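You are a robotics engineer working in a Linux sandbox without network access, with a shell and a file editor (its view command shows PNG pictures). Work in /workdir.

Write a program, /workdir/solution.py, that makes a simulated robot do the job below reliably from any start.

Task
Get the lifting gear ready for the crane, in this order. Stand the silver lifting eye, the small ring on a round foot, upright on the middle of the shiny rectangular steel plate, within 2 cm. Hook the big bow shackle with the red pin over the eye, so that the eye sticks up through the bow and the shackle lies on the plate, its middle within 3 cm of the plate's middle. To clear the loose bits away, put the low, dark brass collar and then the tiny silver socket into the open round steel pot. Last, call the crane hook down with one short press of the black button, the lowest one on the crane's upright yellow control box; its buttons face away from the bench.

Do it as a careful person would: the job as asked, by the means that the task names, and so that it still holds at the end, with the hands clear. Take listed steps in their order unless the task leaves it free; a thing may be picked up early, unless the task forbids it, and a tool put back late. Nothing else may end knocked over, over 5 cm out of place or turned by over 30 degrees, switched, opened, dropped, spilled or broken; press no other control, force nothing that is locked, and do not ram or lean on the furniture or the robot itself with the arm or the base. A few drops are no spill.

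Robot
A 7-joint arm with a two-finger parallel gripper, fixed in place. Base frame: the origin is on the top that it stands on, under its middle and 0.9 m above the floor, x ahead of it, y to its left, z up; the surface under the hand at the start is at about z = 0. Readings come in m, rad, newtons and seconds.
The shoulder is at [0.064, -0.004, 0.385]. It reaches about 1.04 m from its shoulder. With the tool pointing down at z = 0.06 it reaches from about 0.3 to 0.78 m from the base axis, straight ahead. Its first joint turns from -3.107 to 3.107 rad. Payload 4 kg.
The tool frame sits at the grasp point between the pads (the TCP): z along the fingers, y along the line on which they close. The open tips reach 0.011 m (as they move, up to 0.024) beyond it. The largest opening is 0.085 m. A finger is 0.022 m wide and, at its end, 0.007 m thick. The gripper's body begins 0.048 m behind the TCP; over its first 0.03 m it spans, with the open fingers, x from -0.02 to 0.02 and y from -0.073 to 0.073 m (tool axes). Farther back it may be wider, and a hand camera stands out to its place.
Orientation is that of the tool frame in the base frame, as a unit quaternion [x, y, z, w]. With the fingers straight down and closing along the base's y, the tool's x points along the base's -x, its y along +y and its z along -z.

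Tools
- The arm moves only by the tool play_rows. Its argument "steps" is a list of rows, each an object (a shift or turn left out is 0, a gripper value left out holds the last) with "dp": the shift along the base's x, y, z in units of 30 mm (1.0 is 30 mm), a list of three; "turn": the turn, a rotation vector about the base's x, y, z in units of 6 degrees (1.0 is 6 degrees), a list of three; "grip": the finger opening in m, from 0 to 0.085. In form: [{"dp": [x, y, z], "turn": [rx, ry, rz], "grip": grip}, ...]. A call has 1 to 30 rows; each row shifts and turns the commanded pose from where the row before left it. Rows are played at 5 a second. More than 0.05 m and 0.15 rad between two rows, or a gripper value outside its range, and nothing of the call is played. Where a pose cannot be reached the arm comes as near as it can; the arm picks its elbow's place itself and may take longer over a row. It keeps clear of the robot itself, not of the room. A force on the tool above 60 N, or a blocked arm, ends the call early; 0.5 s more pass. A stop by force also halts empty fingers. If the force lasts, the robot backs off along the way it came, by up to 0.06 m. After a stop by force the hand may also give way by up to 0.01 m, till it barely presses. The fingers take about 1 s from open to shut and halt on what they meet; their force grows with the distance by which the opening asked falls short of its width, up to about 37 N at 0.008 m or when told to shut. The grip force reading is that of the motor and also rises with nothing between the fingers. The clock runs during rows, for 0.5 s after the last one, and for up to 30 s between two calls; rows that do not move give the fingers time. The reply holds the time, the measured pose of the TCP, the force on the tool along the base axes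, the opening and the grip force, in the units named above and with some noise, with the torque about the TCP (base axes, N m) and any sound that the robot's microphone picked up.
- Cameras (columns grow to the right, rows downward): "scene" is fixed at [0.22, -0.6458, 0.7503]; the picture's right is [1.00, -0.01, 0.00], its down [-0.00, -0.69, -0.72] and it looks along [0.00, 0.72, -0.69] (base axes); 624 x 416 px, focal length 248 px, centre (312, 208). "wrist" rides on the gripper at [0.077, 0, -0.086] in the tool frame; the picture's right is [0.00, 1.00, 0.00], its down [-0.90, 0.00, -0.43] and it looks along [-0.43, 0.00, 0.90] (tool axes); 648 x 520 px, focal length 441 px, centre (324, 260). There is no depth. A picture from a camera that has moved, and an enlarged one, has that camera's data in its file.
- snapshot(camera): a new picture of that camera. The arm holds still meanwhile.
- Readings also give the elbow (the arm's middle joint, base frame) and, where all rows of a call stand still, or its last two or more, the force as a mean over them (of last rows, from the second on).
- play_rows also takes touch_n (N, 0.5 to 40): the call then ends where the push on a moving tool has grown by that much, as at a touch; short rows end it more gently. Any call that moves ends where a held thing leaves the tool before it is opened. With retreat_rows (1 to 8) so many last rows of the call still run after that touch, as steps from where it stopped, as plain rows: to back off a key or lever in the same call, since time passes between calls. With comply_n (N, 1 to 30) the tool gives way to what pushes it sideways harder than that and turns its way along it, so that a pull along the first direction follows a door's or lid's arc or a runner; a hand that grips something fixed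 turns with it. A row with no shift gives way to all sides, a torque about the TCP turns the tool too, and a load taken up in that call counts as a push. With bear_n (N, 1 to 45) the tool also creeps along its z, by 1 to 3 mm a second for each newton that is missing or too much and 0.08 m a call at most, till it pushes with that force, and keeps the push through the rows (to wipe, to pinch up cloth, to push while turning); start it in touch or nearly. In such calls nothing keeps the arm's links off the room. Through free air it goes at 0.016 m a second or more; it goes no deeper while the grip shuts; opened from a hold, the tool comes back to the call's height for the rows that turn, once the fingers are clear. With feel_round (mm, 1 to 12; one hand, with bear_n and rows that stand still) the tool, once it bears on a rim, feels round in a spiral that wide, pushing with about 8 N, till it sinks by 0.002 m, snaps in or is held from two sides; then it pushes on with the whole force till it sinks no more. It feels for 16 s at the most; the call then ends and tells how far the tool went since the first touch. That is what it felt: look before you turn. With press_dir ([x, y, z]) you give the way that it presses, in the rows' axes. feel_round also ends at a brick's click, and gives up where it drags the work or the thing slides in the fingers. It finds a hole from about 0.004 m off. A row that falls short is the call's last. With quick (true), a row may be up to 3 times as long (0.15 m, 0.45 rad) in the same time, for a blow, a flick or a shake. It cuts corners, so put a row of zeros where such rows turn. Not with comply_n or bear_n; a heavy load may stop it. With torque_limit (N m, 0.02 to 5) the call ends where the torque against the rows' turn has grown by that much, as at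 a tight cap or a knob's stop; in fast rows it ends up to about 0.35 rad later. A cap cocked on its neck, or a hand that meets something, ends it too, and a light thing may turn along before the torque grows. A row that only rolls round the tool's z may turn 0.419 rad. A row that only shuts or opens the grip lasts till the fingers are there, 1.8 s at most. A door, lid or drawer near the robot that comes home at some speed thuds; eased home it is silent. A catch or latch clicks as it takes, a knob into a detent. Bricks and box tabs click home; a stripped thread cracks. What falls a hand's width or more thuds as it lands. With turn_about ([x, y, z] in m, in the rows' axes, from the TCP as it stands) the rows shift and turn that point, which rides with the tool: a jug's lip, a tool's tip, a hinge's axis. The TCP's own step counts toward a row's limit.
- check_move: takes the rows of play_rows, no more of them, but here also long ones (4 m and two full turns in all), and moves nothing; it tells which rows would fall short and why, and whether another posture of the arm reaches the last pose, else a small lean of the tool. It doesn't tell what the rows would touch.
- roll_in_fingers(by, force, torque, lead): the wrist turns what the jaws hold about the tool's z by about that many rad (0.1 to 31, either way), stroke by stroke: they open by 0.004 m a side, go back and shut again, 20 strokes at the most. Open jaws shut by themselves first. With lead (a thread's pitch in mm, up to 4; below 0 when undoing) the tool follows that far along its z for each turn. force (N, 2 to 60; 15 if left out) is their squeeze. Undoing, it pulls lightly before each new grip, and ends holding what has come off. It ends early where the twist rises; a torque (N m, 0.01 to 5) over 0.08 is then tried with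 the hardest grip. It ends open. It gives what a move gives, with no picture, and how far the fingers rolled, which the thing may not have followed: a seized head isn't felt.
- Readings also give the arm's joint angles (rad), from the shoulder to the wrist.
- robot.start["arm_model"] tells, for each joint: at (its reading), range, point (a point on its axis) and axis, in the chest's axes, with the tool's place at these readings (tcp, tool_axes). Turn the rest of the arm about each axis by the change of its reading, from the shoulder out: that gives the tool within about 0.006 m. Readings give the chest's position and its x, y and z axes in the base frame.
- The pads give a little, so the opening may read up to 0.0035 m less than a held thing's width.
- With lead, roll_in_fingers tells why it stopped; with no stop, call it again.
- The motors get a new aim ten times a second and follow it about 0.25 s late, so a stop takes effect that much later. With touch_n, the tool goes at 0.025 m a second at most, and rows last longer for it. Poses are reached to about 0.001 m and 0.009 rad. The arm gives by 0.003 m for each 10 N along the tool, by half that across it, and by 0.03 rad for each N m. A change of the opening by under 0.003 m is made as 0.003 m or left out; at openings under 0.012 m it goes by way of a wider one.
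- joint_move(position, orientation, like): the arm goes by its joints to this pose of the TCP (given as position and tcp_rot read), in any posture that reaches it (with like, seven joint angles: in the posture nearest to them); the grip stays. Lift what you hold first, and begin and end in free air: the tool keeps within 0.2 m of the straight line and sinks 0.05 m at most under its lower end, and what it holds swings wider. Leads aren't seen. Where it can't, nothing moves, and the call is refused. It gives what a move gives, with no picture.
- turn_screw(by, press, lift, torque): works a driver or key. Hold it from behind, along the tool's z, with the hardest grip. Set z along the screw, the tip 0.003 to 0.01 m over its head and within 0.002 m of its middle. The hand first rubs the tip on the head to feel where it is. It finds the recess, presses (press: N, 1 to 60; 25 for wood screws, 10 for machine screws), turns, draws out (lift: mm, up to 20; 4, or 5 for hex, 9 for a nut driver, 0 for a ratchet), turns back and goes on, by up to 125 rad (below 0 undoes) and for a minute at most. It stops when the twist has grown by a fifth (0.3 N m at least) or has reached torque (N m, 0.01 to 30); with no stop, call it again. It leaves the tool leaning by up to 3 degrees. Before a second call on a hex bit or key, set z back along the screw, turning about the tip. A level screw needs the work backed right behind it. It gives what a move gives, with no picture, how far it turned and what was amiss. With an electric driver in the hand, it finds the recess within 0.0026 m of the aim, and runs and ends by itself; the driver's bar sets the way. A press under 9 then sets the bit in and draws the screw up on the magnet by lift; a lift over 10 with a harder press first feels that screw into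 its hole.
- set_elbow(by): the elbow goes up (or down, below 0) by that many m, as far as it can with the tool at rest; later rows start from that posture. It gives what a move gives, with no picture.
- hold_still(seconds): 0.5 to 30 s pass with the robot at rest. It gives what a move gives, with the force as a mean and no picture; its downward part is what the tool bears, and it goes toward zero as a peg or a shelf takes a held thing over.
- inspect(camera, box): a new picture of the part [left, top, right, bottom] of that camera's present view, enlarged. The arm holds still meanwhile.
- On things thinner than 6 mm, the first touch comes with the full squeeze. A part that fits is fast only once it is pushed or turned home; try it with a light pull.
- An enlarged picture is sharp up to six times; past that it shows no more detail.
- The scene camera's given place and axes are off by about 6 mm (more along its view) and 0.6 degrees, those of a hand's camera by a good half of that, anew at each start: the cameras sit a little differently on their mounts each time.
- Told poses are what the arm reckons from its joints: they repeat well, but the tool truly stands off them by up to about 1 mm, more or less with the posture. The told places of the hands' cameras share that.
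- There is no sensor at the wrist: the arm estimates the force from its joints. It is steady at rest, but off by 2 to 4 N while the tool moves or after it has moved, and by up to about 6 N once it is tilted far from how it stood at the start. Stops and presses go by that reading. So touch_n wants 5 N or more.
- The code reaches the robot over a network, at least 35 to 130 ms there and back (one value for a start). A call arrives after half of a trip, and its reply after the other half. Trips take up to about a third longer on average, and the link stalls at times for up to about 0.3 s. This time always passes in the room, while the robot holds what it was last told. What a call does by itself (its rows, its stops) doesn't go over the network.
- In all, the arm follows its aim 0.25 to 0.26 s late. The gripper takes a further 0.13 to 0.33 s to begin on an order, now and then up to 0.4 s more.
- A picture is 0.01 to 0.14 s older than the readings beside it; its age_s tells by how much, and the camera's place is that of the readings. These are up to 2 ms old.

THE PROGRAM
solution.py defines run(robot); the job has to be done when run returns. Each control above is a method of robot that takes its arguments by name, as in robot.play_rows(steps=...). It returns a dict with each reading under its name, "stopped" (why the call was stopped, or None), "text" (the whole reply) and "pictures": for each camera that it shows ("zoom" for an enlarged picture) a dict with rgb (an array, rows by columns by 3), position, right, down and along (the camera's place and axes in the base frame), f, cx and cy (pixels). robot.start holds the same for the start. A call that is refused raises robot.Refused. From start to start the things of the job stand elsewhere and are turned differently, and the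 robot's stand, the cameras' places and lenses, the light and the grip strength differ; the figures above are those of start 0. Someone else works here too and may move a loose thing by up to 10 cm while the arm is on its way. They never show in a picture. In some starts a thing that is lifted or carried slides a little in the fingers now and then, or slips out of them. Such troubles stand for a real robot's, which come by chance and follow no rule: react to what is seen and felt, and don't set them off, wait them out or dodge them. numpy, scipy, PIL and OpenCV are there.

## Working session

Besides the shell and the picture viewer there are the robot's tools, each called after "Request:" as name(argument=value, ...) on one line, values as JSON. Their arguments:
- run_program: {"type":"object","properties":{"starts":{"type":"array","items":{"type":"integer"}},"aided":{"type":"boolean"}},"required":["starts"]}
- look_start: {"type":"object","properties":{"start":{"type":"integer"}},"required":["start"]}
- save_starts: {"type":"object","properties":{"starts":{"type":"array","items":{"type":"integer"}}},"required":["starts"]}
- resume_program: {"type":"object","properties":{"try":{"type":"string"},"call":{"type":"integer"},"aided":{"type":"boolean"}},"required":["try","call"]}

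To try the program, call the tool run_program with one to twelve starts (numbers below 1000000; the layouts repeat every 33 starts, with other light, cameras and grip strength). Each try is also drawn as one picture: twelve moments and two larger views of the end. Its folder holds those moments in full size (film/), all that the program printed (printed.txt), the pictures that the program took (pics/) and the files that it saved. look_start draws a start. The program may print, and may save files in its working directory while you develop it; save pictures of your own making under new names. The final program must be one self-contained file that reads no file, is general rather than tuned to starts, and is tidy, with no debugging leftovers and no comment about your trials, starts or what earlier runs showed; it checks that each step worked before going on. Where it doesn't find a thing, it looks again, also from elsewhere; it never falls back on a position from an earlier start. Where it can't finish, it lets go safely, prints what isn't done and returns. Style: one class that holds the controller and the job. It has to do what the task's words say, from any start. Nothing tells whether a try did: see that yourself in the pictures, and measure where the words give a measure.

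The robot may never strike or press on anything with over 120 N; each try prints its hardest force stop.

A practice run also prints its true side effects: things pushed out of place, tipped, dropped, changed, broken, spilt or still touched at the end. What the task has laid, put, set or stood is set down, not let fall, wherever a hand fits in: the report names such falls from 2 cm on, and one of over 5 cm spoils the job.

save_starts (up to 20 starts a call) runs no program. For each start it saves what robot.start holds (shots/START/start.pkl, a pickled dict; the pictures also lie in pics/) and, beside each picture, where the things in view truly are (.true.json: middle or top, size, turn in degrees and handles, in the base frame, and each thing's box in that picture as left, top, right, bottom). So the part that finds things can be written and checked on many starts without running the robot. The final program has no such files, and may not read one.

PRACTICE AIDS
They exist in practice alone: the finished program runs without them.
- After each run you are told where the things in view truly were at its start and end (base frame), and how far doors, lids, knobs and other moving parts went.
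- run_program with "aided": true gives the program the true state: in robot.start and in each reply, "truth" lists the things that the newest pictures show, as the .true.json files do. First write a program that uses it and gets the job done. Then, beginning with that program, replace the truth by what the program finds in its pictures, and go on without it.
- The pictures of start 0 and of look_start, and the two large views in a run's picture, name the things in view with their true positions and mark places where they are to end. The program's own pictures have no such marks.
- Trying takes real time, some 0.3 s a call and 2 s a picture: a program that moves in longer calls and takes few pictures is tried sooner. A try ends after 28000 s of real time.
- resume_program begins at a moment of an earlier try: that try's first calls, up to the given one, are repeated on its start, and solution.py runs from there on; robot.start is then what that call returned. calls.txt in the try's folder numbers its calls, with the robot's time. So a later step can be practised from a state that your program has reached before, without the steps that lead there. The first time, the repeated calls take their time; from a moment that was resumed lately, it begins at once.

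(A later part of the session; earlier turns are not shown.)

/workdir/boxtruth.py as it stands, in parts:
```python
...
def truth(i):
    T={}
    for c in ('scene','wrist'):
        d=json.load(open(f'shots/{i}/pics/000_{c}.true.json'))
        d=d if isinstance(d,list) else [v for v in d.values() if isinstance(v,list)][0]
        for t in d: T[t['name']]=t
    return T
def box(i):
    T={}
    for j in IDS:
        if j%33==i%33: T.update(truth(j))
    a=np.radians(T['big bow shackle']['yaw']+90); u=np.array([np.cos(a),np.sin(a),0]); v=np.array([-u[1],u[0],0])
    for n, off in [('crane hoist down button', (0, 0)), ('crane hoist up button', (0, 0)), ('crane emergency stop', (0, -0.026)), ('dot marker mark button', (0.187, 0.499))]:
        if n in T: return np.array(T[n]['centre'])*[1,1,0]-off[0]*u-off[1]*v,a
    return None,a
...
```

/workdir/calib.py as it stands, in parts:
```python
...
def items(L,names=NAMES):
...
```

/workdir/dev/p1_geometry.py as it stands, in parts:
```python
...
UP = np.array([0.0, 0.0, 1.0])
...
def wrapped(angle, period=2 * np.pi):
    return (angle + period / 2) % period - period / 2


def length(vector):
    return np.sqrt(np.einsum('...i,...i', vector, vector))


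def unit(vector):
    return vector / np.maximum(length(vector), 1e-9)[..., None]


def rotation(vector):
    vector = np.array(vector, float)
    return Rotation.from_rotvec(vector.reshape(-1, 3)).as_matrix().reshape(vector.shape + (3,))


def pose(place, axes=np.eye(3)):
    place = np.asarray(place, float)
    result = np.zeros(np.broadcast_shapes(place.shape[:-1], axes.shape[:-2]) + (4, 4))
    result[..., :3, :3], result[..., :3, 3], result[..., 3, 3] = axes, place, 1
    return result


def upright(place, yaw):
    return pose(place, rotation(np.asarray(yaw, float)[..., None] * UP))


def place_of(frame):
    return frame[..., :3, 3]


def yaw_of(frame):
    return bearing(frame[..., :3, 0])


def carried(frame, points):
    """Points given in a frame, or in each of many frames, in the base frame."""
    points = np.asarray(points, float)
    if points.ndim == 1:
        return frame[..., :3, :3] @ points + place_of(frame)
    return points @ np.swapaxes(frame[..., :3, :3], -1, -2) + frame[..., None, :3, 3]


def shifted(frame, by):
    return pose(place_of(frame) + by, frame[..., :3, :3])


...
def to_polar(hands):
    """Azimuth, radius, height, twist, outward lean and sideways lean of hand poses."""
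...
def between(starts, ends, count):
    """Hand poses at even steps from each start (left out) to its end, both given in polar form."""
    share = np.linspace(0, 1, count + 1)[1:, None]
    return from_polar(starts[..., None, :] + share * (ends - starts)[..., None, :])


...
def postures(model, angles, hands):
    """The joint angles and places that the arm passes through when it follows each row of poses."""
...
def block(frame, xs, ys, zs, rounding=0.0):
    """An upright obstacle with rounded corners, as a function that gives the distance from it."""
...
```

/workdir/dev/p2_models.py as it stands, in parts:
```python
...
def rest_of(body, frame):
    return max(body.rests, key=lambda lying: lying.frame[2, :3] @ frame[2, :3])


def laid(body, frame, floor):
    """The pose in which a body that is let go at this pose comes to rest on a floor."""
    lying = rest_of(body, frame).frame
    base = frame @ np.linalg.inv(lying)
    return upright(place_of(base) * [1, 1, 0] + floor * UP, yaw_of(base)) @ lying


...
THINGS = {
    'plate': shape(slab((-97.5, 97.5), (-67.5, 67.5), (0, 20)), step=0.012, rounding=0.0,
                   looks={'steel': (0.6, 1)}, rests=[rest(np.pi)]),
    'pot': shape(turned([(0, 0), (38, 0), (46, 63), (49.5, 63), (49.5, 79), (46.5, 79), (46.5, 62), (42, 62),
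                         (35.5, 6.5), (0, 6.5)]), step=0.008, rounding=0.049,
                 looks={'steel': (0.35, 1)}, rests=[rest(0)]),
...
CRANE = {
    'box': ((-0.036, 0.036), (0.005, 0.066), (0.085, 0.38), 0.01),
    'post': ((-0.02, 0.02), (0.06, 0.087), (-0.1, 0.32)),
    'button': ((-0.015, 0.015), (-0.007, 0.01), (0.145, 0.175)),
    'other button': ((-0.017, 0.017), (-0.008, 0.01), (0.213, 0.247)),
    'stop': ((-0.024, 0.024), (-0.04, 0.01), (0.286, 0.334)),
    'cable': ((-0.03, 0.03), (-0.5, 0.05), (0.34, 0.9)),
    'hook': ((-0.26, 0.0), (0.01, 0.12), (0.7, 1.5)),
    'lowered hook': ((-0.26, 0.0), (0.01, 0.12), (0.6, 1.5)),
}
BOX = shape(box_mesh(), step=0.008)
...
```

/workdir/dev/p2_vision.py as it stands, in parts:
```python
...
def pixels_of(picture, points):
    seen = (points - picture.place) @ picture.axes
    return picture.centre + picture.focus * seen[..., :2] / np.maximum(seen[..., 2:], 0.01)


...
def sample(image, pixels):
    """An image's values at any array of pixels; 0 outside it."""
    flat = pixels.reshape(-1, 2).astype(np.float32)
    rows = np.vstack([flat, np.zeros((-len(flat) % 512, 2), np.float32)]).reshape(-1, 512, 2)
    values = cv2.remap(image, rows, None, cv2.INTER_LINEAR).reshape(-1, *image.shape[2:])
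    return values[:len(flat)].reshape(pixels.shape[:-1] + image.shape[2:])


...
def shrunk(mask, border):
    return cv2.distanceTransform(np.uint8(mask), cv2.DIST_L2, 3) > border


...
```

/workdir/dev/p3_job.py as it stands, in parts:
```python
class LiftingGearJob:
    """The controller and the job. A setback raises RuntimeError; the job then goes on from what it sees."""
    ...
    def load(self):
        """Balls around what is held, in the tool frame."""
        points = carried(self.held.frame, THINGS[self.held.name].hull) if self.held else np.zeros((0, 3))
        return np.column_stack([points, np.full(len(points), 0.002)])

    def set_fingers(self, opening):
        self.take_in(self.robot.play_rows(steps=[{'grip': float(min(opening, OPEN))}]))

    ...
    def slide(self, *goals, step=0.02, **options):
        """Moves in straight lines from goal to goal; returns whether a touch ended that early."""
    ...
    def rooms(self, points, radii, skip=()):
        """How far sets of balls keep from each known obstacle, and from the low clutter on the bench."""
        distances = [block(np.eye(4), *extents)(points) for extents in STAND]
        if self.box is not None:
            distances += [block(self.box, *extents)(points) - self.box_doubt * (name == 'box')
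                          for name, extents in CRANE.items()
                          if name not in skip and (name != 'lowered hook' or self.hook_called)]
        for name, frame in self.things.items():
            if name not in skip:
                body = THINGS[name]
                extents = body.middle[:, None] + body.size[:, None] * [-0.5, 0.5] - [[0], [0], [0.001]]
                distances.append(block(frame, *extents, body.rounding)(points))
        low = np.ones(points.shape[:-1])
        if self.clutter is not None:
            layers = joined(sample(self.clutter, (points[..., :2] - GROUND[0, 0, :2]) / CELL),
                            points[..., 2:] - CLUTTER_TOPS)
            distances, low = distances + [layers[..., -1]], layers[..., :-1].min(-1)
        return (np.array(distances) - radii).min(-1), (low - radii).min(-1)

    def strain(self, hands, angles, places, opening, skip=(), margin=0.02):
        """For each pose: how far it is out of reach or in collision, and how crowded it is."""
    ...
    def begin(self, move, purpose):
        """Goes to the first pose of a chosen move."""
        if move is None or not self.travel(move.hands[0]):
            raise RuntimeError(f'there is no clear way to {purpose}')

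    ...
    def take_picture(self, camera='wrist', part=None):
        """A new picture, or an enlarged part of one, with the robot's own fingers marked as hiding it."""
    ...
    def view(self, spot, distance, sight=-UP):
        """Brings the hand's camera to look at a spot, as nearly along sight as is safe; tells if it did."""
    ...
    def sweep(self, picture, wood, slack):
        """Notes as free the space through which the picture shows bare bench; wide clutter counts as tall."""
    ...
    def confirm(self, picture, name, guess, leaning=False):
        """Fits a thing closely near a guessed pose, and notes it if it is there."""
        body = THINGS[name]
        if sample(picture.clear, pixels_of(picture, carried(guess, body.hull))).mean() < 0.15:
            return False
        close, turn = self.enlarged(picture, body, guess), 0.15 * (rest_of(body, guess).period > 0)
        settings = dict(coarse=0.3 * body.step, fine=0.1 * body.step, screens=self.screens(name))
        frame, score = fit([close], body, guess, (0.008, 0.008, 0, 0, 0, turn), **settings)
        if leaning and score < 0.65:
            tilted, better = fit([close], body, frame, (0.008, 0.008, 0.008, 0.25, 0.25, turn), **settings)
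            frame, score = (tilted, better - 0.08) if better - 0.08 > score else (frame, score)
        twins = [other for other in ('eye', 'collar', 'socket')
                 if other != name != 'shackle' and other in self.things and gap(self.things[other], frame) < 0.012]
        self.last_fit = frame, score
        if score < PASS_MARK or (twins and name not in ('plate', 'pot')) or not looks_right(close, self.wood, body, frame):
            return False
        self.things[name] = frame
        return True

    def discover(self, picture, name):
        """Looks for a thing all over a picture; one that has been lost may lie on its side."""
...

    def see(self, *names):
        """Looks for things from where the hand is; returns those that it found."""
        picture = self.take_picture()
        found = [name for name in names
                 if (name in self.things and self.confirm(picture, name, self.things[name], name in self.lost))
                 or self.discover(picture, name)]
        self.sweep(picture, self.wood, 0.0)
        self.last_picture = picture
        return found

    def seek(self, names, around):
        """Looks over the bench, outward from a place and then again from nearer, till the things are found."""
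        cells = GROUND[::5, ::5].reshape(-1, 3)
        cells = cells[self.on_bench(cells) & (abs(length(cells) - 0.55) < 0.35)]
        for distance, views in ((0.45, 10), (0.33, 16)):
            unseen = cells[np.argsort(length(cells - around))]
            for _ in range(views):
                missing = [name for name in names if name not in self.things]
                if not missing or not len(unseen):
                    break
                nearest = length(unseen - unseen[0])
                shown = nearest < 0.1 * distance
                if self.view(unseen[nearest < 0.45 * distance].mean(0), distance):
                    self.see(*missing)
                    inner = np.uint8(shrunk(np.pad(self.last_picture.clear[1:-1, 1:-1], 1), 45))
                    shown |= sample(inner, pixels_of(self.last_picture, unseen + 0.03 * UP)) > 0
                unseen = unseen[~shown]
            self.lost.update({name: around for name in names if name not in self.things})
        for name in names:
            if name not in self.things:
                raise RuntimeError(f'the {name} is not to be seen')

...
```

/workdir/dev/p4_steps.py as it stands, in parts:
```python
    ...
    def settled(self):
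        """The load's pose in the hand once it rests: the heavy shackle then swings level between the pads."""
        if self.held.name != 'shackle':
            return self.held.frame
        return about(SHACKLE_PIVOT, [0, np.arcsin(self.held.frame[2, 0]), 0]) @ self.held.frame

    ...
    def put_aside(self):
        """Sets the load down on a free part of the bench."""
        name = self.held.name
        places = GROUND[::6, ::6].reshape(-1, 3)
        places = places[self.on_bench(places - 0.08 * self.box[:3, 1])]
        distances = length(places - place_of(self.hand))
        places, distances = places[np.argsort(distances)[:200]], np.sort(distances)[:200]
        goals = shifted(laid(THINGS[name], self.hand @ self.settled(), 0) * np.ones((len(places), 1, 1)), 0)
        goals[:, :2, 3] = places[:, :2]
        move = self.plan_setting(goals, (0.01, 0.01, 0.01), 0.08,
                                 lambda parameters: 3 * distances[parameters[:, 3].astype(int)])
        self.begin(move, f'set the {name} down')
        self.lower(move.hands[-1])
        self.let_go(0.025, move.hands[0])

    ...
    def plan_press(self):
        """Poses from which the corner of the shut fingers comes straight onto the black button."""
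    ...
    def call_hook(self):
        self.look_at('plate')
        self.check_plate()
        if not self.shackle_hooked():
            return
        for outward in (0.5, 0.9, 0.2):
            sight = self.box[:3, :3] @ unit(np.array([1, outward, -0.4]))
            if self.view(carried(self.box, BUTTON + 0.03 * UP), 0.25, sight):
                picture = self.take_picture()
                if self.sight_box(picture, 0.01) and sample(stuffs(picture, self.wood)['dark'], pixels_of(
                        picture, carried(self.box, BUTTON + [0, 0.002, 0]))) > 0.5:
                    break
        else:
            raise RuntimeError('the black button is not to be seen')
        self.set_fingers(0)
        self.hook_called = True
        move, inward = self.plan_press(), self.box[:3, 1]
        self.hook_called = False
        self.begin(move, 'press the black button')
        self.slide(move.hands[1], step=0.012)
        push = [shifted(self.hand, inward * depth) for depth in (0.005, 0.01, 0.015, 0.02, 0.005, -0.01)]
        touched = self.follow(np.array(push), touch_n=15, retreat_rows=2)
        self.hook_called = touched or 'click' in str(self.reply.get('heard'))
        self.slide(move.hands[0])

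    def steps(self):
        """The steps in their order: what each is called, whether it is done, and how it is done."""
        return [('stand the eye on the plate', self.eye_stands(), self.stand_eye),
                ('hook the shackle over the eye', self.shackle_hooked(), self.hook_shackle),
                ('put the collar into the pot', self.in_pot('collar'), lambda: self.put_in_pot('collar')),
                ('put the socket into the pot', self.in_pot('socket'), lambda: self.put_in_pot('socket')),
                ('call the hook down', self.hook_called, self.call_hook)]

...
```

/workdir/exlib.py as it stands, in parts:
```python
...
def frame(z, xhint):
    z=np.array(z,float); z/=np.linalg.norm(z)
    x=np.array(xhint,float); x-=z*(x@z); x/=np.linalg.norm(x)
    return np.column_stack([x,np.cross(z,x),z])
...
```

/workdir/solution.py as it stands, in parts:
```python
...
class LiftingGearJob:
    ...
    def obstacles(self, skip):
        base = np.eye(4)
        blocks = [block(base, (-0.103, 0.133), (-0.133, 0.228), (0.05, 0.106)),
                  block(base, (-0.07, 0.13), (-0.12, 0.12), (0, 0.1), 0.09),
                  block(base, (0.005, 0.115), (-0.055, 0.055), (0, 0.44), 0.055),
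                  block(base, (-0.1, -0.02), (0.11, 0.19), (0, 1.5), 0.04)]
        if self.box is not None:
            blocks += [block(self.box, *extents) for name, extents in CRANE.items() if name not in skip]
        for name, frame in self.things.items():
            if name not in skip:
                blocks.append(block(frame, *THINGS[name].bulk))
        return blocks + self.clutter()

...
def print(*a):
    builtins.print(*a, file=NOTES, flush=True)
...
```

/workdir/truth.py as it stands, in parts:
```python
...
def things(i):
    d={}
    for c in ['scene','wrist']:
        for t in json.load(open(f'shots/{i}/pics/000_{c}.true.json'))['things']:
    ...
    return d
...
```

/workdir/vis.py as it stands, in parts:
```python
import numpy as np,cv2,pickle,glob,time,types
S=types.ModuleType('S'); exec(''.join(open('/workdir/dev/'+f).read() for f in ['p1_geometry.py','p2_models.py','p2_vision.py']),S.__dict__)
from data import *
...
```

```bash
cd /workdir; cat dev/aid.py; cat data.py; cat showlog.py; cat mont.py; ls runs/010_start0 | head -20; ls runs/010_start0/pics | head -8; du -sh runs; df -h /workdir | tail -1
```

```text
import pickle, time, builtins
NOTES = open('notes.txt', 'w')
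def print(*a):
    builtins.print(*a, file=NOTES, flush=True)
NAMES = {'plate': 'jig plate', 'eye': 'lifting eye', 'shackle': 'big bow shackle', 'pot': 'oil pot', 'collar': 'brass collar', 'socket': 'socket'}
def proj(pic, P):
    d = np.array(P) - pic['position']; z = d @ pic['along']
    return np.stack([pic['cx'] + pic['f'] * (d @ pic['right']) / z, pic['cy'] + pic['f'] * (d @ pic['down']) / z], -1)
class Aided(LiftingGearJob):
    def __init__(s, robot):
        s.truth = {}; s.log = []; s.lastnote = {}
        super().__init__(robot)
    def take_in(s, r):
        super().take_in(r); s.tr(r)
        if r.get('heard'): print('   heard', r['heard'], r['time'])
        return r
    def tr(s, r):
        for t in r.get('truth') or []:
            o = s.truth.get(t['name'])
            if o and t['name'] in NAMES.values() and not len(s.load) and np.linalg.norm(np.array(o['centre']) - t['centre']) > 0.015:
                print('   MOVED', r.get('time'), t['name'], o['centre'], t['centre'], t.get('yaw'), t.get('tilt'))
            s.truth[t['name']] = t
    def note(s, *a):
        out = []
        for x in a:
            if isinstance(x, np.ndarray) and x.shape == (4, 4):
                err = length(place_of(x) - place_of(s.hand)); ang = Rotation.from_matrix(x[:3, :3] @ s.hand[:3, :3].T).magnitude()
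                if a[0] == 'travel' and err < 0.003 and ang < 0.03 and not a[1] and a[2] < 3: return
                pl = to_polar(x); out.append('r%.2f z%.3f tw%.0f lean%.0f,%.0f off %.1fmm %.1fdeg' % (pl[1], pl[2], *np.degrees(pl[3:]), err * 1000, np.degrees(ang)))
            elif isinstance(x, float): out.append('%.4f' % x)
            else: out.append(str(x)[:70])
        print('%.0f' % s.reply['time'], *out, 'op', s.opening, 'Fz', s.reply['force'][2], 'q', np.round(s.reply['joint angles'], 1).tolist() if a[0] == 'travel' else '')
    def shot(s, tag, cam='wrist', box=None):
        r = s.robot.snapshot(camera=cam) if box is None else s.robot.inspect(camera=cam, box=[int(b) for b in box])
        s.tr(r); pic = list(r['pictures'].values())[0]
        s.log.append(dict(tag=tag, cam=cam, pic=pic, hand=s.hand, opening=s.opening, truth=r.get('truth'), known=dict(s.truth), box=s.box, time=s.reply['time']))
        return pic, {t['name'] for t in r.get('truth') or []}
    def true_pose(s, name):
        t = s.truth[NAMES[name]]
        h = {'plate': 0.01, 'eye': 0.031, 'shackle': 0.014, 'pot': 0.04, 'collar': 0.01, 'socket': 0.014}[name]
        return upright(np.array(t['centre']) - h * UP, np.radians(t['yaw']))
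    def zoom(s, tag, pic, name):
        c = np.array(s.truth[NAMES[name]]['centre']); q = proj(pic, c); d = (c - pic['position']) @ pic['along']
        w = max(54, (np.ptp(THINGS[name].mesh.reshape(-1, 3), axis=0).max() * 0.8 + 0.01) * pic['f'] / d)
        if w < 200:
            q = np.clip(q, [w * 1.246, w], [648 - w * 1.246, 520 - w])
            s.shot(tag + '_z_' + name, box=[q[0] - w * 1.246, q[1] - w, q[0] + w * 1.246, q[1] + w])
    def see(s, name, tag):
        pic, seen = s.shot(tag + '_' + name)
        if tag.startswith(('hold', 'inhand')):
            for n in ('eye', 'shackle', 'collar', 'socket'):
                if n not in s.things and NAMES[n] in seen:
                    t = s.truth[NAMES[n]]; print('    in hand', n, np.round((np.array(t['centre']) - place_of(s.hand)) @ s.hand[:3, :3] * 1000), 'tilt', t['tilt'], 'op', s.opening, 'gf', s.reply['grasp_force'])
        if NAMES[name] not in seen: return False
        s.things[name] = s.true_pose(name)
        if tag != 'inhand': s.zoom(tag, pic, name)
        return True
    def seek(s, name):
        s.survey([name])
    def look_at(s, name):
        if name not in s.things: s.seek(name)
        s.view(place_of(s.things[name]) + 0.02 * UP, 0.33 if name == 'plate' else 0.27)
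        if not s.see(name, 'look'): s.seek(name)
    def done(s, name):
        t = s.truth[NAMES[name]]; c = np.array(t['centre']); ref = np.array(s.truth[NAMES['plate' if name in ('eye', 'shackle') else 'pot']]['centre'])
        print('  == ', name, np.round((c - ref) * 1000), 'tilt', t['tilt'], 'yaw', t['yaw'])
        if name == 'shackle':
            print('  ==  eye in bow', np.round((np.array(s.truth['lifting eye']['centre']) - c) @ s.true_pose(name)[:3, :3] * 1000), s.truth['lifting eye']['tilt'])
        return length(c[:2] - ref[:2]) < 0.032
    def find_box(s):
        T = s.truth
        if 'big bow shackle' not in T: s.shot('scene', 'scene')
        a = np.radians(T['big bow shackle']['yaw'] + 90); u = level(a); v = level(a + np.pi / 2)
        for n, off in [('crane hoist down button', (0, 0)), ('crane hoist up button', (0, 0)), ('crane emergency stop', (0, -0.026)), ('dot marker mark button', (0.187, 0.499))]:
            if n in T:
                o = np.array(T[n]['centre']) - off[0] * u - off[1] * v; o[2] = 0; break
        else:
            o = np.array(ORIGINS[tuple(np.round(s.robot.start['position'][:2], 2))] + [0.0])
        s.box = upright(o, a)
        sc = s.robot.start['pictures']['scene']; c = o + 0.03 * v + 0.2 * UP
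        d = (c - sc['position']) @ sc['along']; w = 0.22 * sc['f'] / d; q = proj(sc, c)
        s.shot('box', 'scene', [max(0, q[0] - w * 1.5), max(0, q[1] - w), min(624, q[0] + w * 1.5), min(416, q[1] + w)])
    def clutter(s):
        if s.box is None: return []
        return [block(s.box, (0.14, 0.4), (0.44, 0.77), (0, 0.068)), block(s.box, (0.2, 0.34), (0.52, 0.76), (0, 0.4)), block(s.box, (-0.03, 0.05), (0.73, 0.81), (0, 0.07))]
    def survey(s, names=None):
        a = yaw_of(s.box)
        spots = [SHOULDER * [1, 1, 0] + r * level(a + np.radians(d)) for r, d in ((0.42, -32), (0.42, 0), (0.42, 25), (0.7, 3), (0.72, -17))]
        for k, spot in enumerate(spots):
            s.view(spot, 0.45)
            pic, seen = s.shot('survey%d' % k)
            for n in NAMES:
                if NAMES[n] in seen:
                    s.things[n] = s.true_pose(n)
                    if names is None and n in ('socket', 'eye', 'collar'): s.zoom('survey%d' % k, pic, n)
            if names and all(NAMES[n] in seen for n in names): break
    def see_button(s):
        s.shot('button')
    def after_press(s, before):
        s.travel(before)
ORIGINS = {}
def run(robot):
    job = Aided(robot); t = time.process_time()
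    try:
        job.run()
    finally:
        print('cpu', round(time.process_time() - t), 'time', job.reply['time'])
        pickle.dump(job.log, open('log.pkl', 'wb'))
import pickle,glob,numpy as np,cv2
from mont import mont
NAMES = {'plate': 'jig plate', 'eye': 'lifting eye', 'shackle': 'big bow shackle', 'pot': 'oil pot', 'collar': 'brass collar', 'socket': 'socket'}
def logs(pat='runs/01[0]_*'):
    for d in sorted(glob.glob(pat)):
        try: yield d.split('/')[-1],pickle.load(open(d+'/log.pkl','rb'))
        except FileNotFoundError: pass
import sys,pickle,cv2,re
from mont import mont
L=pickle.load(open(sys.argv[1]+'/log.pkl','rb'))
ims=[]
for l in L:
    if re.search(sys.argv[2],l['tag']):
        im=l['pic']['rgb'][:,:,::-1].copy(); cv2.putText(im,l['tag'],(5,20),0,0.6,(0,255,255),2); ims.append(im)
cv2.imwrite('view/m.png',mont(ims,int(sys.argv[3]) if len(sys.argv)>3 else 3))
import sys,pickle,numpy as np,cv2
def mont(ims,cols):
    h=max(i.shape[0] for i in ims); w=max(i.shape[1] for i in ims)
    rows=(len(ims)+cols-1)//cols
    M=np.zeros((rows*h,cols*w,3),np.uint8)
    for k,i in enumerate(ims):
        M[(k//cols)*h:(k//cols)*h+i.shape[0],(k%cols)*w:(k%cols)*w+i.shape[1]]=i
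    return M
if __name__=='__main__':
    cam=sys.argv[1]; out=sys.argv[2]; ids=[int(a) for a in sys.argv[3:]]
    ims=[]
    for i in ids:
        s=pickle.load(open(f'shots/{i}/start.pkl','rb'))
        im=s['pictures'][cam]['rgb'][:,:,::-1].copy()
        cv2.putText(im,str(i),(5,25),0,0.9,(0,255,255),2)
        ims.append(im)
    cv2.imwrite(out,mont(ims,3))
calls.txt
film
film.png
log.pkl
notes.txt
pics
printed.txt
solution.py
000_scene.json
000_scene.png
000_wrist.json
000_wrist.png
001_zoom.json
001_zoom.png
003_wrist.json
003_wrist.png
1.5G	runs
/dev/vda        252G  3.1G   79G   4% /
```

```bash
cd /workdir/dev && python - <<'EOF'
import re
s=open('p3_job.py').read()
s=s.replace("        self.last_fit = frame, score\n","")
s=s.replace('''    def see(self, *names):
        """Looks for things from where the hand is; returns those that it found."""
        picture = self.take_picture()
        found = [name for name in names
                 if (name in self.things and self.confirm(picture, name, self.things[name], name in self.lost))
                 or self.discover(picture, name)]
        self.sweep(picture, self.wood, 0.0)
        self.last_picture = picture
        return found
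''','''    def see(self, *names, picture=None):
        """Looks for things from where the hand is; returns those that it found."""
        picture = picture or self.take_picture()
        found = [name for name in names
                 if (name in self.things and self.confirm(picture, name, self.things[name], name in self.lost))
                 or self.discover(picture, name)]
        self.sweep(picture, self.wood, 0.0)
        return found
''')
s=s.replace('''                    self.see(*missing)
                    inner = np.uint8(shrunk(np.pad(self.last_picture.clear[1:-1, 1:-1], 1), 45))
                    shown |= sample(inner, pixels_of(self.last_picture, unseen + 0.03 * UP)) > 0
''','''                    picture = self.take_picture()
                    self.see(*missing, picture=picture)
                    inner = np.uint8(shrunk(np.pad(picture.clear[1:-1, 1:-1], 1), 45))
                    shown |= sample(inner, pixels_of(picture, unseen + 0.03 * UP)) > 0
''')
s=s.replace('''                          for name, extents in CRANE.items()
                          if name not in skip and (name != 'lowered hook' or self.hook_called)]''','''                          for name, extents in CRANE.items() if name not in skip]''')
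open('p3_job.py','w').write(s)
s=open('p2_models.py').read()
s=s.replace("""    'hook': ((-0.26, 0.0), (0.01, 0.12), (0.7, 1.5)),
    'lowered hook': ((-0.26, 0.0), (0.01, 0.12), (0.6, 1.5)),
""","""    'hook': ((-0.26, 0.0), (0.01, 0.12), (0.6, 1.5)),
""")
open('p2_models.py','w').write(s)
s=open('p4_steps.py').read()
s=s.replace("        self.last_fit = frame, score\n","")
s=s.replace('''        self.hook_called = True
        move, inward = self.plan_press(), self.box[:3, 1]
        self.hook_called = False
''','''        move, inward = self.plan_press(), self.box[:3, 1]
''')
s=s.replace('''        goals = shifted(laid(THINGS[name], self.hand @ self.settled(), 0) * np.ones((len(places), 1, 1)), 0)
        goals[:, :2, 3] = places[:, :2]
''','''        below = laid(THINGS[name], self.hand @ self.settled(), 0)
        goals = shifted(below, places - place_of(below) * [1, 1, 0])
''')
open('p4_steps.py','w').write(s)
open('p5_entry.py','w').write('''

def run(robot):
    LiftingGearJob(robot).run()
''')
EOF
cat > wrap.py <<'EOF'


import pickle, time, traceback
NOTES = open('notes.txt', 'w')
NAMES = {'plate': 'jig plate', 'eye': 'lifting eye', 'shackle': 'big bow shackle', 'pot': 'oil pot', 'collar': 'brass collar', 'socket': 'socket'}
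LAST = {}
_fit, _looks = fit, looks_right
def fit(*a, **k):
    LAST['fit'] = r = _fit(*a, **k); LAST.setdefault('fits', []).append(r); return r
def looks_right(*a):
    LAST['looks'] = r = _looks(*a); return r
def mm(v): return np.round(np.asarray(v) * 1000).astype(int).tolist()
class Recorder:
    def __init__(s, robot):
        s.robot, s.start, s.Refused, s.calls, s.truth, s.job = robot, robot.start, robot.Refused, [], {}, None
        s.keep(robot.start, 'start', {})
    def keep(s, r, name, k):
        c = dict(r); c['pictures'] = {n: {a: b for a, b in p.items() if a != 'rgb'} for n, p in (r.get('pictures') or {}).items()}
        j = s.job
        state = j and dict(hand=j.hand, opening=j.opening, things=dict(j.things), box=j.box, camera_error=j.camera_error, wood=j.wood, held=j.held and dict(vars(j.held)))
        s.calls.append((name, k, c, state))
        for t in r.get('truth') or []:
            o = s.truth.get(t['name'])
            if j and o and t['name'] in NAMES.values() and not (j.held and NAMES[j.held.name] == t['name']) and np.linalg.norm(np.array(o['centre']) - t['centre']) > 0.012:
                j.note('MOVED', t['name'], mm(o['centre']), mm(t['centre']), t.get('yaw'), t.get('tilt'))
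            s.truth[t['name']] = t
        if j and r.get('heard'): j.note('heard', r['heard'])
        if j and r.get('stopped'): j.note('stopped', r['stopped'][:50], np.round(r['force'], 1).tolist())
    def __getattr__(s, name):
        def call(**k):
            try: r = getattr(s.robot, name)(**k)
            except s.Refused as e:
                s.job.note('REFUSED', name, e); s.calls.append((name, k, None, None)); raise
            s.keep(r, name, k); return r
        return call
class Logged(LiftingGearJob):
    def __init__(s, robot):
        super().__init__(robot); robot.job = s; s.t0 = time.process_time()
    def note(s, *a):
        print('%3d t%.0f c%.0f' % (len(s.robot.calls) - 1, s.reply['time'], time.process_time() - s.t0), *a, file=NOTES, flush=True)
    def err(s, name, frame):
        t = s.robot.truth.get(NAMES[name])
        if not t: return 'at %s yaw %.0f tilt %.0f' % (mm(place_of(frame)), np.degrees(yaw_of(frame)), np.degrees(np.arccos(min(1, frame[2, 2]))))
        h = {'plate': 0.01, 'eye': 0.031, 'shackle': 0.014, 'pot': 0.04, 'collar': 0.01, 'socket': 0.014}[name]
        c = carried(frame, [-0.0075 * 0 * (name == 'shackle'), 0, h]); per = THINGS[name].rests[0].period
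        return 'err %s yaw %.0f tilt %.0f/%s' % (mm(c - t['centre']), np.degrees(wrapped(yaw_of(frame) - np.radians(t['yaw']), per)) if per else 0, np.degrees(np.arccos(min(1, frame[2, 2]))), t.get('tilt'))
    def confirm(s, picture, name, guess, leaning=False):
        LAST.clear(); r = super().confirm(picture, name, guess, leaning)
        if 'fit' in LAST:
            f = s.things[name] if r else LAST['fits'][0][0]
            s.note('  confirm', name, r, '/'.join('%.2f' % x[1] for x in LAST['fits']), '' if LAST.get('looks', True) else 'LOOKS', s.err(name, f))
        else: s.note('  confirm', name, 'hidden')
        return r
    def sight_box(s, picture, doubt):
        r = super().sight_box(picture, doubt); f, sc = LAST['fit']
        t = s.robot.truth.get('crane hoist down button'); k = s.robot.truth.get('big bow shackle')
        s.note('  box', picture.camera, r, '%.2f' % sc, mm(place_of(f)), '%.1f' % np.degrees(yaw_of(f)), 'err', t and mm((carried(f, [0, 0, 0.16]) - t['centre']) @ f[:3, :3]))
        return r
    def inspect_load(s):
        super().inspect_load(); f, sc = LAST['fit']
        s.note('  load', s.held.name, '%.2f' % sc, mm(place_of(s.held.frame)), s.err(s.held.name, s.hand @ s.held.frame), 'op', s.opening)
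    def choose(s, *a, **k):
        r = super().choose(*a, **k); who = traceback.extract_stack()[-2].name
        if r is None: s.note('  NO PLAN', who)
        elif who != 'view': s.note('  plan', who, np.round(r.parameters, 2).tolist())
        return r
    def travel(s, goal):
        r = super().travel(goal); e = length(place_of(s.hand) - place_of(goal))
        if not r or e > 0.004: s.note('  TRAVEL', r, 'off', mm(e), np.round(to_polar(goal), 2).tolist(), np.round(s.reply['joint angles'], 1).tolist())
        return r
    def lower(s, last):
        r = super().lower(last); s.note('  lowered', mm(r), np.round(s.reply['force'], 1).tolist()); return r
def _logged(name):
    def method(s, *a, **k):
        s.note(name, *[x for x in a if isinstance(x, (str, list)) and len(str(x)) < 70])
        try: return getattr(LiftingGearJob, name)(s, *a, **k)
        except RuntimeError as e:
            if not getattr(e, 'told', 0): s.note('SETBACK', e); e.told = 1
            raise
    setattr(Logged, name, method)
for _n in 'get_bearings seek look_at grasp bring let_go put_aside recover stand_eye draw_out_shackle hook_shackle put_in_pot call_hook'.split(): _logged(_n)
def run(robot):
    rec = Recorder(robot); job = Logged(rec)
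    try: job.run()
    except Exception:
        job.note(traceback.format_exc()); raise
    finally:
        job.note('END', [d for _, d, _ in job.steps()])
        pickle.dump(rec.calls, open('log.pkl', 'wb'))
EOF
cat > ../build.sh <<'EOF'
#!/bin/bash
# build.sh [final]
cd /workdir/dev
if [ "$1" = final ]; then tail=p5_entry.py; else tail=wrap.py; fi
cat p1_geometry.py p2_models.py p2_vision.py p3_job.py p4_steps.py > ../core.py
cat ../core.py $tail > ../solution.py
cd .. && python -c "import ast;ast.parse(open('solution.py').read())" && wc -l solution.py
EOF
chmod +x ../build.sh; ../build.sh; cd ..; python -m pyflakes core.py 2>&1 | head; cat off.py; cat boxtruth.py; python -c "
import pickle;s=pickle.load(open('shots/0/start.pkl','rb'));print(s.keys());print({k:v for k,v in s['arm_model'].items()})"
```

```text
1429 solution.py
python3.13: No module named pyflakes
import pickle,numpy as np,solution as S,time
from types import SimpleNamespace
def mock(st,l):
    start=pickle.load(open(f'shots/{st%33}/start.pkl','rb'))
    j=S.Aided(SimpleNamespace(start=start)); j.box=l['box']; j.truth=l['known']
    j.things={n:j.true_pose(n) for n in S.NAMES if S.NAMES[n] in j.truth}
    def follow(h,**k):
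        q=np.array(j.reply['joint angles'])[None]; a,p=S.postures(j.arm,q,np.concatenate([h,h[-1:]])[None])
        j.trace=(h,a[0,:-1],p[0,:-1]); j.hand=h[-1]; j.reply=dict(j.reply,**{'joint angles':a[0,-1].tolist()})
    j.follow=follow; j.note=lambda *a:None
    return j
import json,pickle,numpy as np,glob
def truth(i):
    T={}
    for c in ('scene','wrist'):
        d=json.load(open(f'shots/{i}/pics/000_{c}.true.json'))
        d=d if isinstance(d,list) else [v for v in d.values() if isinstance(v,list)][0]
        for t in d: T[t['name']]=t
    return T
def box(i):
    T={}
    for j in IDS:
        if j%33==i%33: T.update(truth(j))
    a=np.radians(T['big bow shackle']['yaw']+90); u=np.array([np.cos(a),np.sin(a),0]); v=np.array([-u[1],u[0],0])
    for n, off in [('crane hoist down button', (0, 0)), ('crane hoist up button', (0, 0)), ('crane emergency stop', (0, -0.026)), ('dot marker mark button', (0.187, 0.499))]:
        if n in T: return np.array(T[n]['centre'])*[1,1,0]-off[0]*u-off[1]*v,a
    return None,a
IDS=sorted(int(p.split('/')[1]) for p in glob.glob('shots/*'))
if __name__=='__main__':
    for i in (0,990,6,996,1029,1062,14,1004,1037):
        s=pickle.load(open(f'shots/{i}/start.pkl','rb')); p=s['pictures']['scene']
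        print(i,np.round(p['position'],2),round(p['f']),s['position'],box(i),truth(i).get('jig plate',{}).get('centre'))
dict_keys(['stopped', 'text', 'time', 'position', 'tcp_rot', 'force', 'torque', 'opening', 'grasp_force', 'joint angles', 'elbow', 'chest position', 'chest axes', 'pictures', 'arm_model'])
{'at': [0.71576, 0.42429, -0.1323, 1.51076, 0.05794, 1.20986, 2.28411], 'range': [[-3.05433, 3.05433], [-2.19911, 2.19911], [-3.05433, 3.05433], [0.03491, 2.53073], [-3.05433, 3.05433], [-2.04204, 2.04204], [-3.05433, 3.05433]], 'point': [[0.06, 0.0, -0.1283], [0.0635, -0.0041, 0.0], [0.1331, 0.048, 0.1918], [0.1937, 0.1091, 0.3838], [0.3166, 0.2607, 0.3107], [0.3814, 0.3358, 0.2733], [0.3813, 0.336, 0.1059]], 'axis': [[0.0, 0.0, 1.0], [-0.6562, 0.7546, 0.0], [-0.3106, -0.2701, -0.9114], [-0.7412, 0.6691, 0.0543], [-0.6127, -0.7073, 0.3526], [-0.7559, 0.6547, 0.0], [-0.0003, -0.0004, 1.0]], 'slides': [False, False, False, False, False, False, False], 'tcp': [0.3814, 0.336, -0.0362], 'tool_axes': [[-1.0, 0.0004, -0.0003], [0.0004, 1.0, 0.0004], [0.0003, 0.0004, -1.0]]}
```

```bash
cd /workdir && cat > kin.py <<'EOF'
"""Kinematic mock: runs the job with the truth in place of vision."""
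import sys,pickle,time,traceback,numpy as np,cv2
from types import SimpleNamespace
from scipy.spatial.transform import Rotation
import core as S, boxtruth as B
NAMES = {'plate': 'jig plate', 'eye': 'lifting eye', 'shackle': 'big bow shackle', 'pot': 'oil pot', 'collar': 'brass collar', 'socket': 'socket'}
def world(i):
    T={}
    for j in B.IDS:
        if j%33==i%33: T.update(B.truth(j))
    W={n:S.upright(np.array(T[m]['centre'])*[1,1,0],np.radians(T[m]['yaw'])) for n,m in NAMES.items() if m in T}
    o,a=B.box(i)
    return W,S.upright(o,a)
class Robot:
    class Refused(Exception): pass
    def __init__(s,i):
        s.start=pickle.load(open(f'shots/{i}/start.pkl','rb')); s.r=dict(s.start); s.rows=0; s.width=None
    def play_rows(s,steps,**k):
        h=s.job.hand; H=[]
        for r in steps:
            assert S.length(np.array(r.get('dp',[0,0,0.])))*0.03<=0.05 and S.length(np.array(r.get('turn',[0,0,0.])))*np.radians(6)<=0.15,r
            h=S.pose(S.place_of(h)+np.array(r.get('dp',[0,0,0]))*0.03,S.rotation(np.array(r.get('turn',[0,0,0]))*np.radians(6))@h[:3,:3]); H.append(h)
            if 'grip' in r: s.r['opening']=max(r['grip'],s.width or 0) if r['grip']==0 else r['grip']
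        s.rows+=len(steps)+3
        a,p=S.postures(s.job.arm,np.array(s.r['joint angles'])[None],np.array(H+H[-1:])[None])
        s.r=dict(s.r,position=S.place_of(h),tcp_rot=Rotation.from_matrix(h[:3,:3]).as_quat(),**{'joint angles':a[0,-1]},heard='click',stopped=None)
        return s.r
    def hold_still(s,seconds): return s.r
class Job(S.LiftingGearJob):
    def setup(s,i):
        s.W,s.B=world(i); s.robot.job=s; s.notes=[]
    def get_bearings(s):
        s.set_fingers(S.OPEN); s.box=s.B; s.wood=1; s.things=dict(s.W)
        blocks=[S.block(s.box,(0.14,0.4),(0.44,0.77),(-1,1)),S.block(s.box,(-0.03,0.05),(0.73,0.81),(-1,1))]
        d=np.minimum(*[b(S.GROUND) for b in blocks]); tall=S.block(s.box,(0.185,0.355),(0.485,0.725),(-1,1))(S.GROUND)
        s.clutter=np.float32(np.dstack([d,d,d,tall]))
        s.draw_in()
    def draw_in(s):
        drawn_in=S.to_polar(s.hand); drawn_in[1:3]=0.3,0.29
        H=S.between(S.to_polar(s.hand),drawn_in,8); a,p=S.postures(s.arm,np.array(s.reply['joint angles'])[None],H[None])
        e,c=s.strain(H,a[0],p[0],S.OPEN)
        if e.max()>0 or c.max()>0: s.notes.append('DRAW-IN %.3f %.2f'%(e.max(),c.max()))
        s.slide(*H,step=0.035)
    def take_picture(s,*a): return None
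    def see(s,*names,picture=None):
        for n in names: s.things[n]=s.W[n]
        return list(names)
    def seek(s,names,around): s.see(*names)
    def confirm(s,*a): return True
    def inspect_load(s): pass
    def grasp(s,name,grips=None):
        s.robot.width=(grips or S.rest_of(S.THINGS[name],s.W[name]).grips)[0].width
        try: return super().grasp(name,grips)
        finally: s.robot.width=None
    def lower(s,last): s.slide(S.shifted(last,-0.01*S.UP)); return 0
    def let_go(s,*a):
        n=s.held.name; super().let_go(*a); s.W[n]=s.things[n]
    def choose(s,*a,**k):
        r=super().choose(*a,**k); who=traceback.extract_stack()[-2].name
        if r is None: s.notes.append('no '+who)
        return r
    def route(s,g):
        r=super().route(g)
        if r is None: s.notes.append('no route '+'/'.join(f.name for f in traceback.extract_stack()[-4:-2]))
        return r
    def call_hook(s):
        sight=s.box[:3,:3]@S.unit(np.array([1,0.5,-0.4]))
        s.view(S.carried(s.box,S.BUTTON+0.03*S.UP),0.25,sight)
        s.set_fingers(0); m=s.plan_press(); s.begin(m,'press'); s.hook_called=True
    def draw_out_shackle(s): s.notes.append('DRAG'); super().draw_out_shackle()
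    def recover(s): s.notes.append('recover'); super().recover()
if __name__=='__main__':
    for i in map(int,sys.argv[1:]):
        j=Job(Robot(i)); j.setup(i); t=time.process_time()
        if len(j.W)<6: print(i,'lacks',set(NAMES)-set(j.W)); continue
        j.run(); print(i,'cpu %.0f'%(time.process_time()-t),'t %.0f'%(j.robot.rows/5),j.notes[:12],flush=True)
EOF
export OMP_NUM_THREADS=1 OPENBLAS_NUM_THREADS=1; timeout 500 python kin.py 1 0
```

```text
1 cpu 10 t 143 []
0 cpu 13 t 138 ['no plan_grasp', 'DRAG']
```

```bash
cd /workdir; export OMP_NUM_THREADS=1 OPENBLAS_NUM_THREADS=1; (timeout 570 python kin.py $(seq 2 17) > o1.txt 2>&1 &); timeout 570 python kin.py $(seq 18 32) > o2.txt 2>&1; sleep 15; cat o1.txt o2.txt
```

```text
2 cpu 10 t 131 []
3 cpu 9 t 149 ['DRAW-IN 0.000 0.58']
4 cpu 13 t 155 ['no plan_grasp', 'DRAG']
Not done:  (None)
5 cpu 49 t 146 ['DRAW-IN 0.052 12.96', 'no route call_hook/view', 'no route call_hook/begin', 'recover', 'no route call_hook/view', 'no route call_hook/begin', 'recover', 'no route call_hook/view', 'no route call_hook/begin', 'recover', 'no route call_hook/view', 'no route call_hook/begin']
6 cpu 11 t 160 ['DRAW-IN 0.038 7.75']
7 cpu 9 t 122 ['DRAW-IN 0.070 19.57']
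8 cpu 9 t 140 []
9 cpu 9 t 134 []
10 cpu 9 t 124 []
11 cpu 9 t 134 []
12 cpu 8 t 127 []
13 cpu 16 t 161 ['DRAW-IN 0.068 18.39', 'no plan_grasp', 'DRAG', 'no plan_grasp', 'DRAG']
14 cpu 15 t 157 ['DRAW-IN 0.112 42.36', 'no route call_hook/view']
15 cpu 9 t 129 []
16 cpu 10 t 135 []
17 cpu 11 t 162 ['DRAW-IN 0.000 0.02']
18 cpu 9 t 139 []
19 cpu 27 t 205 ['no plan_grasp', 'DRAG', 'no plan_grasp', 'DRAG', 'no plan_grasp', 'DRAG', 'no plan_grasp', 'DRAG', 'no plan_grasp', 'DRAG']
20 cpu 11 t 139 ['DRAW-IN 0.043 9.84']
Not done: hook the shackle over the eye; put the collar into the pot; put the socket into the pot; call the hook down (None)
21 cpu 66 t 270 ['DRAW-IN 0.082 25.04', 'no plan_grasp', 'DRAG', 'no plan_grasp', 'DRAG', 'no plan_grasp', 'DRAG', 'no plan_grasp', 'DRAG', 'no plan_grasp', 'DRAG', 'no plan_grasp']
22 cpu 9 t 130 []
23 cpu 9 t 139 []
24 cpu 9 t 132 []
25 cpu 9 t 139 []
26 cpu 9 t 118 []
Not done: put the collar into the pot; put the socket into the pot; call the hook down (there is no clear way to take the collar)
27 cpu 72 t 70 ['DRAW-IN 0.000 0.04', 'no route look_at/view', 'no route look_at/view', 'no route grasp/begin', 'recover', 'no route look_at/view', 'no route look_at/view', 'no route grasp/begin', 'recover', 'no route look_at/view', 'no route look_at/view', 'no route grasp/begin']
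28 cpu 9 t 124 ['DRAW-IN 0.077 22.43']
29 cpu 9 t 124 []
30 cpu 9 t 142 ['DRAW-IN 0.021 3.81']
31 cpu 9 t 131 []
32 cpu 48 t 265 ['no plan_grasp', 'DRAG', 'no plan_grasp', 'DRAG', 'no plan_grasp', 'DRAG', 'no plan_grasp', 'DRAG', 'no plan_grasp', 'DRAG', 'no plan_grasp', 'DRAG']
```

Request:
run_program(starts=[1], aided=true)

```text
start 1: the program ran to its end; ended at 81 s after 58 calls; force stops 0; side effects: none; picture: runs/014_start1/film.png
truly, at the start (base frame, m): lifting eye middle [0.386, 0.181, 0.031], turned 43.0 degrees; jig plate middle [0.184, -0.271, 0.01], turned -85.0 degrees; big bow shackle middle [0.443, -0.176, 0.014], turned -90.0 degrees; brass collar middle [0.722, -0.105, 0.01], turned 72.0 degrees; oil pot middle [0.767, -0.245, 0.04], turned 38.0 degrees; socket middle [0.396, -0.353, 0.014], turned 69.0 degrees; crane hoist down button middle [0.558, -0.494, 0.16], slid to -0.0 (shut 0.0, open 0.005); dot marker mark button middle [0.745, 0.005, 0.059], slid to -0.0 (shut 0.0, open 0.005); dot marker stylus middle [0.83, 0.07, 0.174], slid to 0.0 (shut 0.0, open 0.058); micrometer middle [0.398, 0.094, 0.008], turned -3.0 degrees; crane hoist up button middle [0.558, -0.494, 0.23], slid to -0.0 (shut 0.0, open 0.005); crane emergency stop middle [0.558, -0.52, 0.31], slid to 0.0 (shut 0.0, open 0.012); paste tin middle [0.57, 0.28, 0.035], turned -3.0 degrees; dot marker power switch middle [0.905, 0.02, 0.065], turned to 0.0 degrees (shut 0.0, open 90.0)
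truly, at the end (base frame, m): lifting eye middle [0.386, 0.181, 0.031], turned 43.0 degrees; jig plate middle [0.184, -0.271, 0.01], turned -85.0 degrees; big bow shackle middle [0.443, -0.176, 0.014], turned -90.0 degrees; brass collar middle [0.722, -0.105, 0.01], turned 72.0 degrees; oil pot middle [0.767, -0.245, 0.04], turned 38.0 degrees; socket middle [0.396, -0.353, 0.014], turned 69.0 degrees; crane hoist down button middle [0.558, -0.494, 0.16], slid to -0.0 (shut 0.0, open 0.005); dot marker stylus middle [0.83, 0.07, 0.174], slid to 0.0 (shut 0.0, open 0.058); dot marker mark button middle [0.745, 0.005, 0.059], slid to -0.0 (shut 0.0, open 0.005); paste tin middle [0.57, 0.28, 0.035], turned -3.0 degrees; dot marker power switch middle [0.905, 0.02, 0.065], turned to 0.0 degrees (shut 0.0, open 90.0); demagnetiser power switch middle [1.1, 0.205, 0.086], turned to 90.0 degrees (shut 0.0, open 90.0); micrometer middle [0.398, 0.094, 0.008], turned -3.0 degrees; data plate middle [1.08, 0.01, 0.003], turned 4.0 degrees
truly, parts that move: crane hoist down button slides from 0 (shut) to 5 (open) mm: -0 at the start, -0 to -0 on the way, -0 at the end; dot marker mark button slides from 0 (shut) to 5 (open) mm: -0 at the start, -0 to -0 on the way, -0 at the end; dot marker stylus slides from 0 (shut) to 58 (open) mm: 0 at the start, 0 to 0 on the way, 0 at the end; crane hoist up button slides from 0 (shut) to 5 (open) mm: -0 at the start, -0 to -0 on the way, -0 at the end; crane emergency stop slides from 0 (shut) to 12 (open) mm: 0 at the start, 0 to 0 on the way, 0 at the end; dot marker power switch turns from 0 (shut) to 90 (open) degrees: 0 at the start, 0 to 0 on the way, 0 at the end; demagnetiser power switch turns from 0 (shut) to 90 (open)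 degrees: 90 at the start, 90 to 90 on the way, 90 at the end
Not done: stand the eye on the plate; hook the shackle over the eye; put the collar into the pot; put the socket into the pot; call the hook down (stopped in row 5: the arm was blocked (hand on something outside); the commanded pose is now the measured one)
```

```bash
cd /workdir; cat runs/014_start1/notes.txt | head -80; head -30 runs/014_start1/calls.txt | cut -c1-200
```

```text
  0 t0 c0 get_bearings
  5 t3 c1   box scene True 0.56 [548, -489, 0] -0.2 err [-10, 5, 0]
  9 t10 c1   box wrist True 0.78 [549, -483, 2] 1.1 err [-9, 11, 2]
  9 t10 c1 seek ['plate', 'pot', 'shackle', 'eye', 'collar', 'socket']
 12 t14 c2   confirm plate False 0.48  err [588, 337, 0] yaw -4 tilt 0/0
 13 t14 c2   confirm plate False 0.42  err [584, 405, 0] yaw 4 tilt 0/0
 14 t14 c2   confirm pot False 0.35  err [-323, 91, 0] yaw 0 tilt 0/0
 15 t14 c3   confirm shackle True 0.83  err [1, -1, 0] yaw -0 tilt 0/3
 16 t14 c4   confirm eye True 0.66  err [1, -1, 0] yaw 1 tilt 0/0
 17 t14 c4   confirm collar True 0.84  err [1, 1, 0] yaw 0 tilt 0/0
 18 t14 c5   confirm socket True 0.64  err [26, 238, 0] yaw 0 tilt 0/0
 21 t20 c5   confirm plate True 0.64  err [603, 343, 0] yaw -6 tilt 0/0
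 22 t20 c5   confirm pot True 0.75  err [0, 1, 0] yaw 0 tilt 0/0
 22 t20 c5 stand_eye
 22 t20 c5 look_at plate
 23 t26 c6   TRAVEL False off 16 [0.12, 0.7, 0.24, -0.61, 0.28, -0.16] [0.4, 0.9, 0.4, 1.1, -0.2, 0.9, -0.5]
 24 t26 c6   confirm plate False 0.35  err [591, 334, 0] yaw -5 tilt 0/0
 24 t26 c6 seek ['plate']
 25 t28 c6   TRAVEL False off 16 [0.13, 0.66, 0.34, -0.63, 0.25, -0.17] [0.4, 0.8, 0.5, 1.1, -0.2, 1.1, -0.6]
 27 t30 c7   confirm plate False 0.36/0.47  err [686, 650, 0] yaw 86 tilt 0/0
 29 t34 c7   confirm plate True 0.60/0.64  err [703, 343, 0] yaw -5 tilt 0/0
 30 t37 c8   TRAVEL False off 19 [0.09, 0.79, 0.24, -0.09, 0.32, -0.02] [0.1, 1.1, 0.3, 0.5, -0.3, 1.2, -0.0]
 32 t37 c8   confirm plate False 0.41/0.42  err [700, 334, 0] yaw -5 tilt 0/0
 32 t37 c8 seek ['plate']
 33 t40 c8   TRAVEL False off 20 [0.1, 0.71, 0.34, -0.22, 0.29, -0.07] [0.3, 0.8, 0.3, 0.9, -0.2, 1.2, -0.1]
 37 t45 c9   confirm plate True 0.48/0.66  err [623, 453, -12] yaw 85 tilt 5/0
 38 t48 c10   TRAVEL True off 14 [0.24, 0.73, 0.23, -0.02, 0.33, -0.01] [0.4, 0.9, 0.2, 1.1, -0.2, 0.9, 0.1]
 39 t48 c10   confirm plate False 0.26/0.37  err [615, 465, -12] yaw 88 tilt 5/0
 39 t48 c10   confirm plate True 0.62/0.68  err [694, 522, 0] yaw 85 tilt 0/0
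 40 t48 c10 stopped stopped in row 4: the arm was blocked (hand on som [-4.7, 0.7, 2.1]
 40 t50 c10 SETBACK stopped in row 4: the arm was blocked (hand on something outside); the commanded pose is now the measured one
 40 t50 c10 recover
 41 t52 c10 stand_eye
 41 t52 c10 look_at plate
 42 t52 c10 stopped stopped in row 5: the arm was blocked (hand on som [0.6, -1.5, 3.5]
 42 t53 c10 SETBACK stopped in row 5: the arm was blocked (hand on something outside); the commanded pose is now the measured one
 42 t53 c10 recover
 43 t55 c10 stand_eye
 43 t55 c10 look_at plate
 44 t55 c11 stopped stopped in row 5: the arm was blocked (hand on som [1.9, -1.1, 0.4]
 44 t57 c11 SETBACK stopped in row 5: the arm was blocked (hand on something outside); the commanded pose is now the measured one
 44 t57 c11 recover
 45 t58 c11 stand_eye
 45 t58 c11 look_at plate
 46 t58 c11 stopped stopped in row 5: the arm was blocked (hand on som [1.2, 0.6, 2.1]
 46 t60 c11 SETBACK stopped in row 5: the arm was blocked (hand on something outside); the commanded pose is now the measured one
 46 t60 c11 recover
 47 t62 c11 stand_eye
 47 t62 c11 look_at plate
 48 t62 c11 stopped stopped in row 5: the arm was blocked (hand on som [1.0, -0.5, 1.1]
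 48 t64 c11 SETBACK stopped in row 5: the arm was blocked (hand on something outside); the commanded pose is now the measured one
 48 t64 c11 recover
 49 t65 c11 stand_eye
 49 t65 c11 look_at plate
 50 t65 c11 stopped stopped in row 5: the arm was blocked (hand on som [0.8, 0.8, 0.9]
 50 t67 c11 SETBACK stopped in row 5: the arm was blocked (hand on something outside); the commanded pose is now the measured one
 50 t67 c11 recover
 51 t69 c11 stand_eye
 51 t69 c11 look_at plate
 52 t69 c11 stopped stopped in row 5: the arm was blocked (hand on som [2.0, -0.6, 1.7]
 52 t70 c11 SETBACK stopped in row 5: the arm was blocked (hand on something outside); the commanded pose is now the measured one
 52 t70 c11 recover
 53 t72 c11 stand_eye
 53 t72 c11 look_at plate
 54 t72 c12 stopped stopped in row 5: the arm was blocked (hand on som [1.7, 0.4, 1.5]
 54 t74 c12 SETBACK stopped in row 5: the arm was blocked (hand on something outside); the commanded pose is now the measured one
 54 t74 c12 recover
 55 t75 c12 stand_eye
 55 t75 c12 look_at plate
 56 t75 c12 stopped stopped in row 5: the arm was blocked (hand on som [2.0, -0.5, 0.9]
 56 t77 c12 SETBACK stopped in row 5: the arm was blocked (hand on something outside); the commanded pose is now the measured one
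 56 t77 c12 recover
 57 t79 c12 stand_eye
 57 t79 c12 look_at plate
 58 t79 c12 stopped stopped in row 5: the arm was blocked (hand on som [1.4, 0.4, 2.2]
 58 t80 c12 SETBACK stopped in row 5: the arm was blocked (hand on something outside); the commanded pose is now the measured one
 58 t80 c12 END [np.False_, False, np.False_, np.False_, False]
1 0.8 s play_rows
2 0.9 s snapshot
3 3.4 s play_rows
4 3.5 s snapshot
5 3.9 s inspect
6 6.2 s play_rows
7 6.3 s snapshot
8 10.1 s play_rows
9 10.2 s snapshot
10 13.6 s play_rows
11 13.7 s snapshot
12 14.1 s inspect
13 14.2 s inspect
14 14.5 s inspect
15 15.7 s inspect
16 16.9 s inspect
17 17.1 s inspect
18 17.5 s inspect
19 20.4 s play_rows
20 20.5 s snapshot
21 20.9 s inspect
22 21.2 s inspect
23 26.0 s play_rows
24 26.1 s snapshot
25 28.3 s play_rows
26 29.7 s play_rows
27 29.9 s snapshot
28 33.6 s play_rows
29 33.8 s snapshot
30 36.8 s play_rows
```

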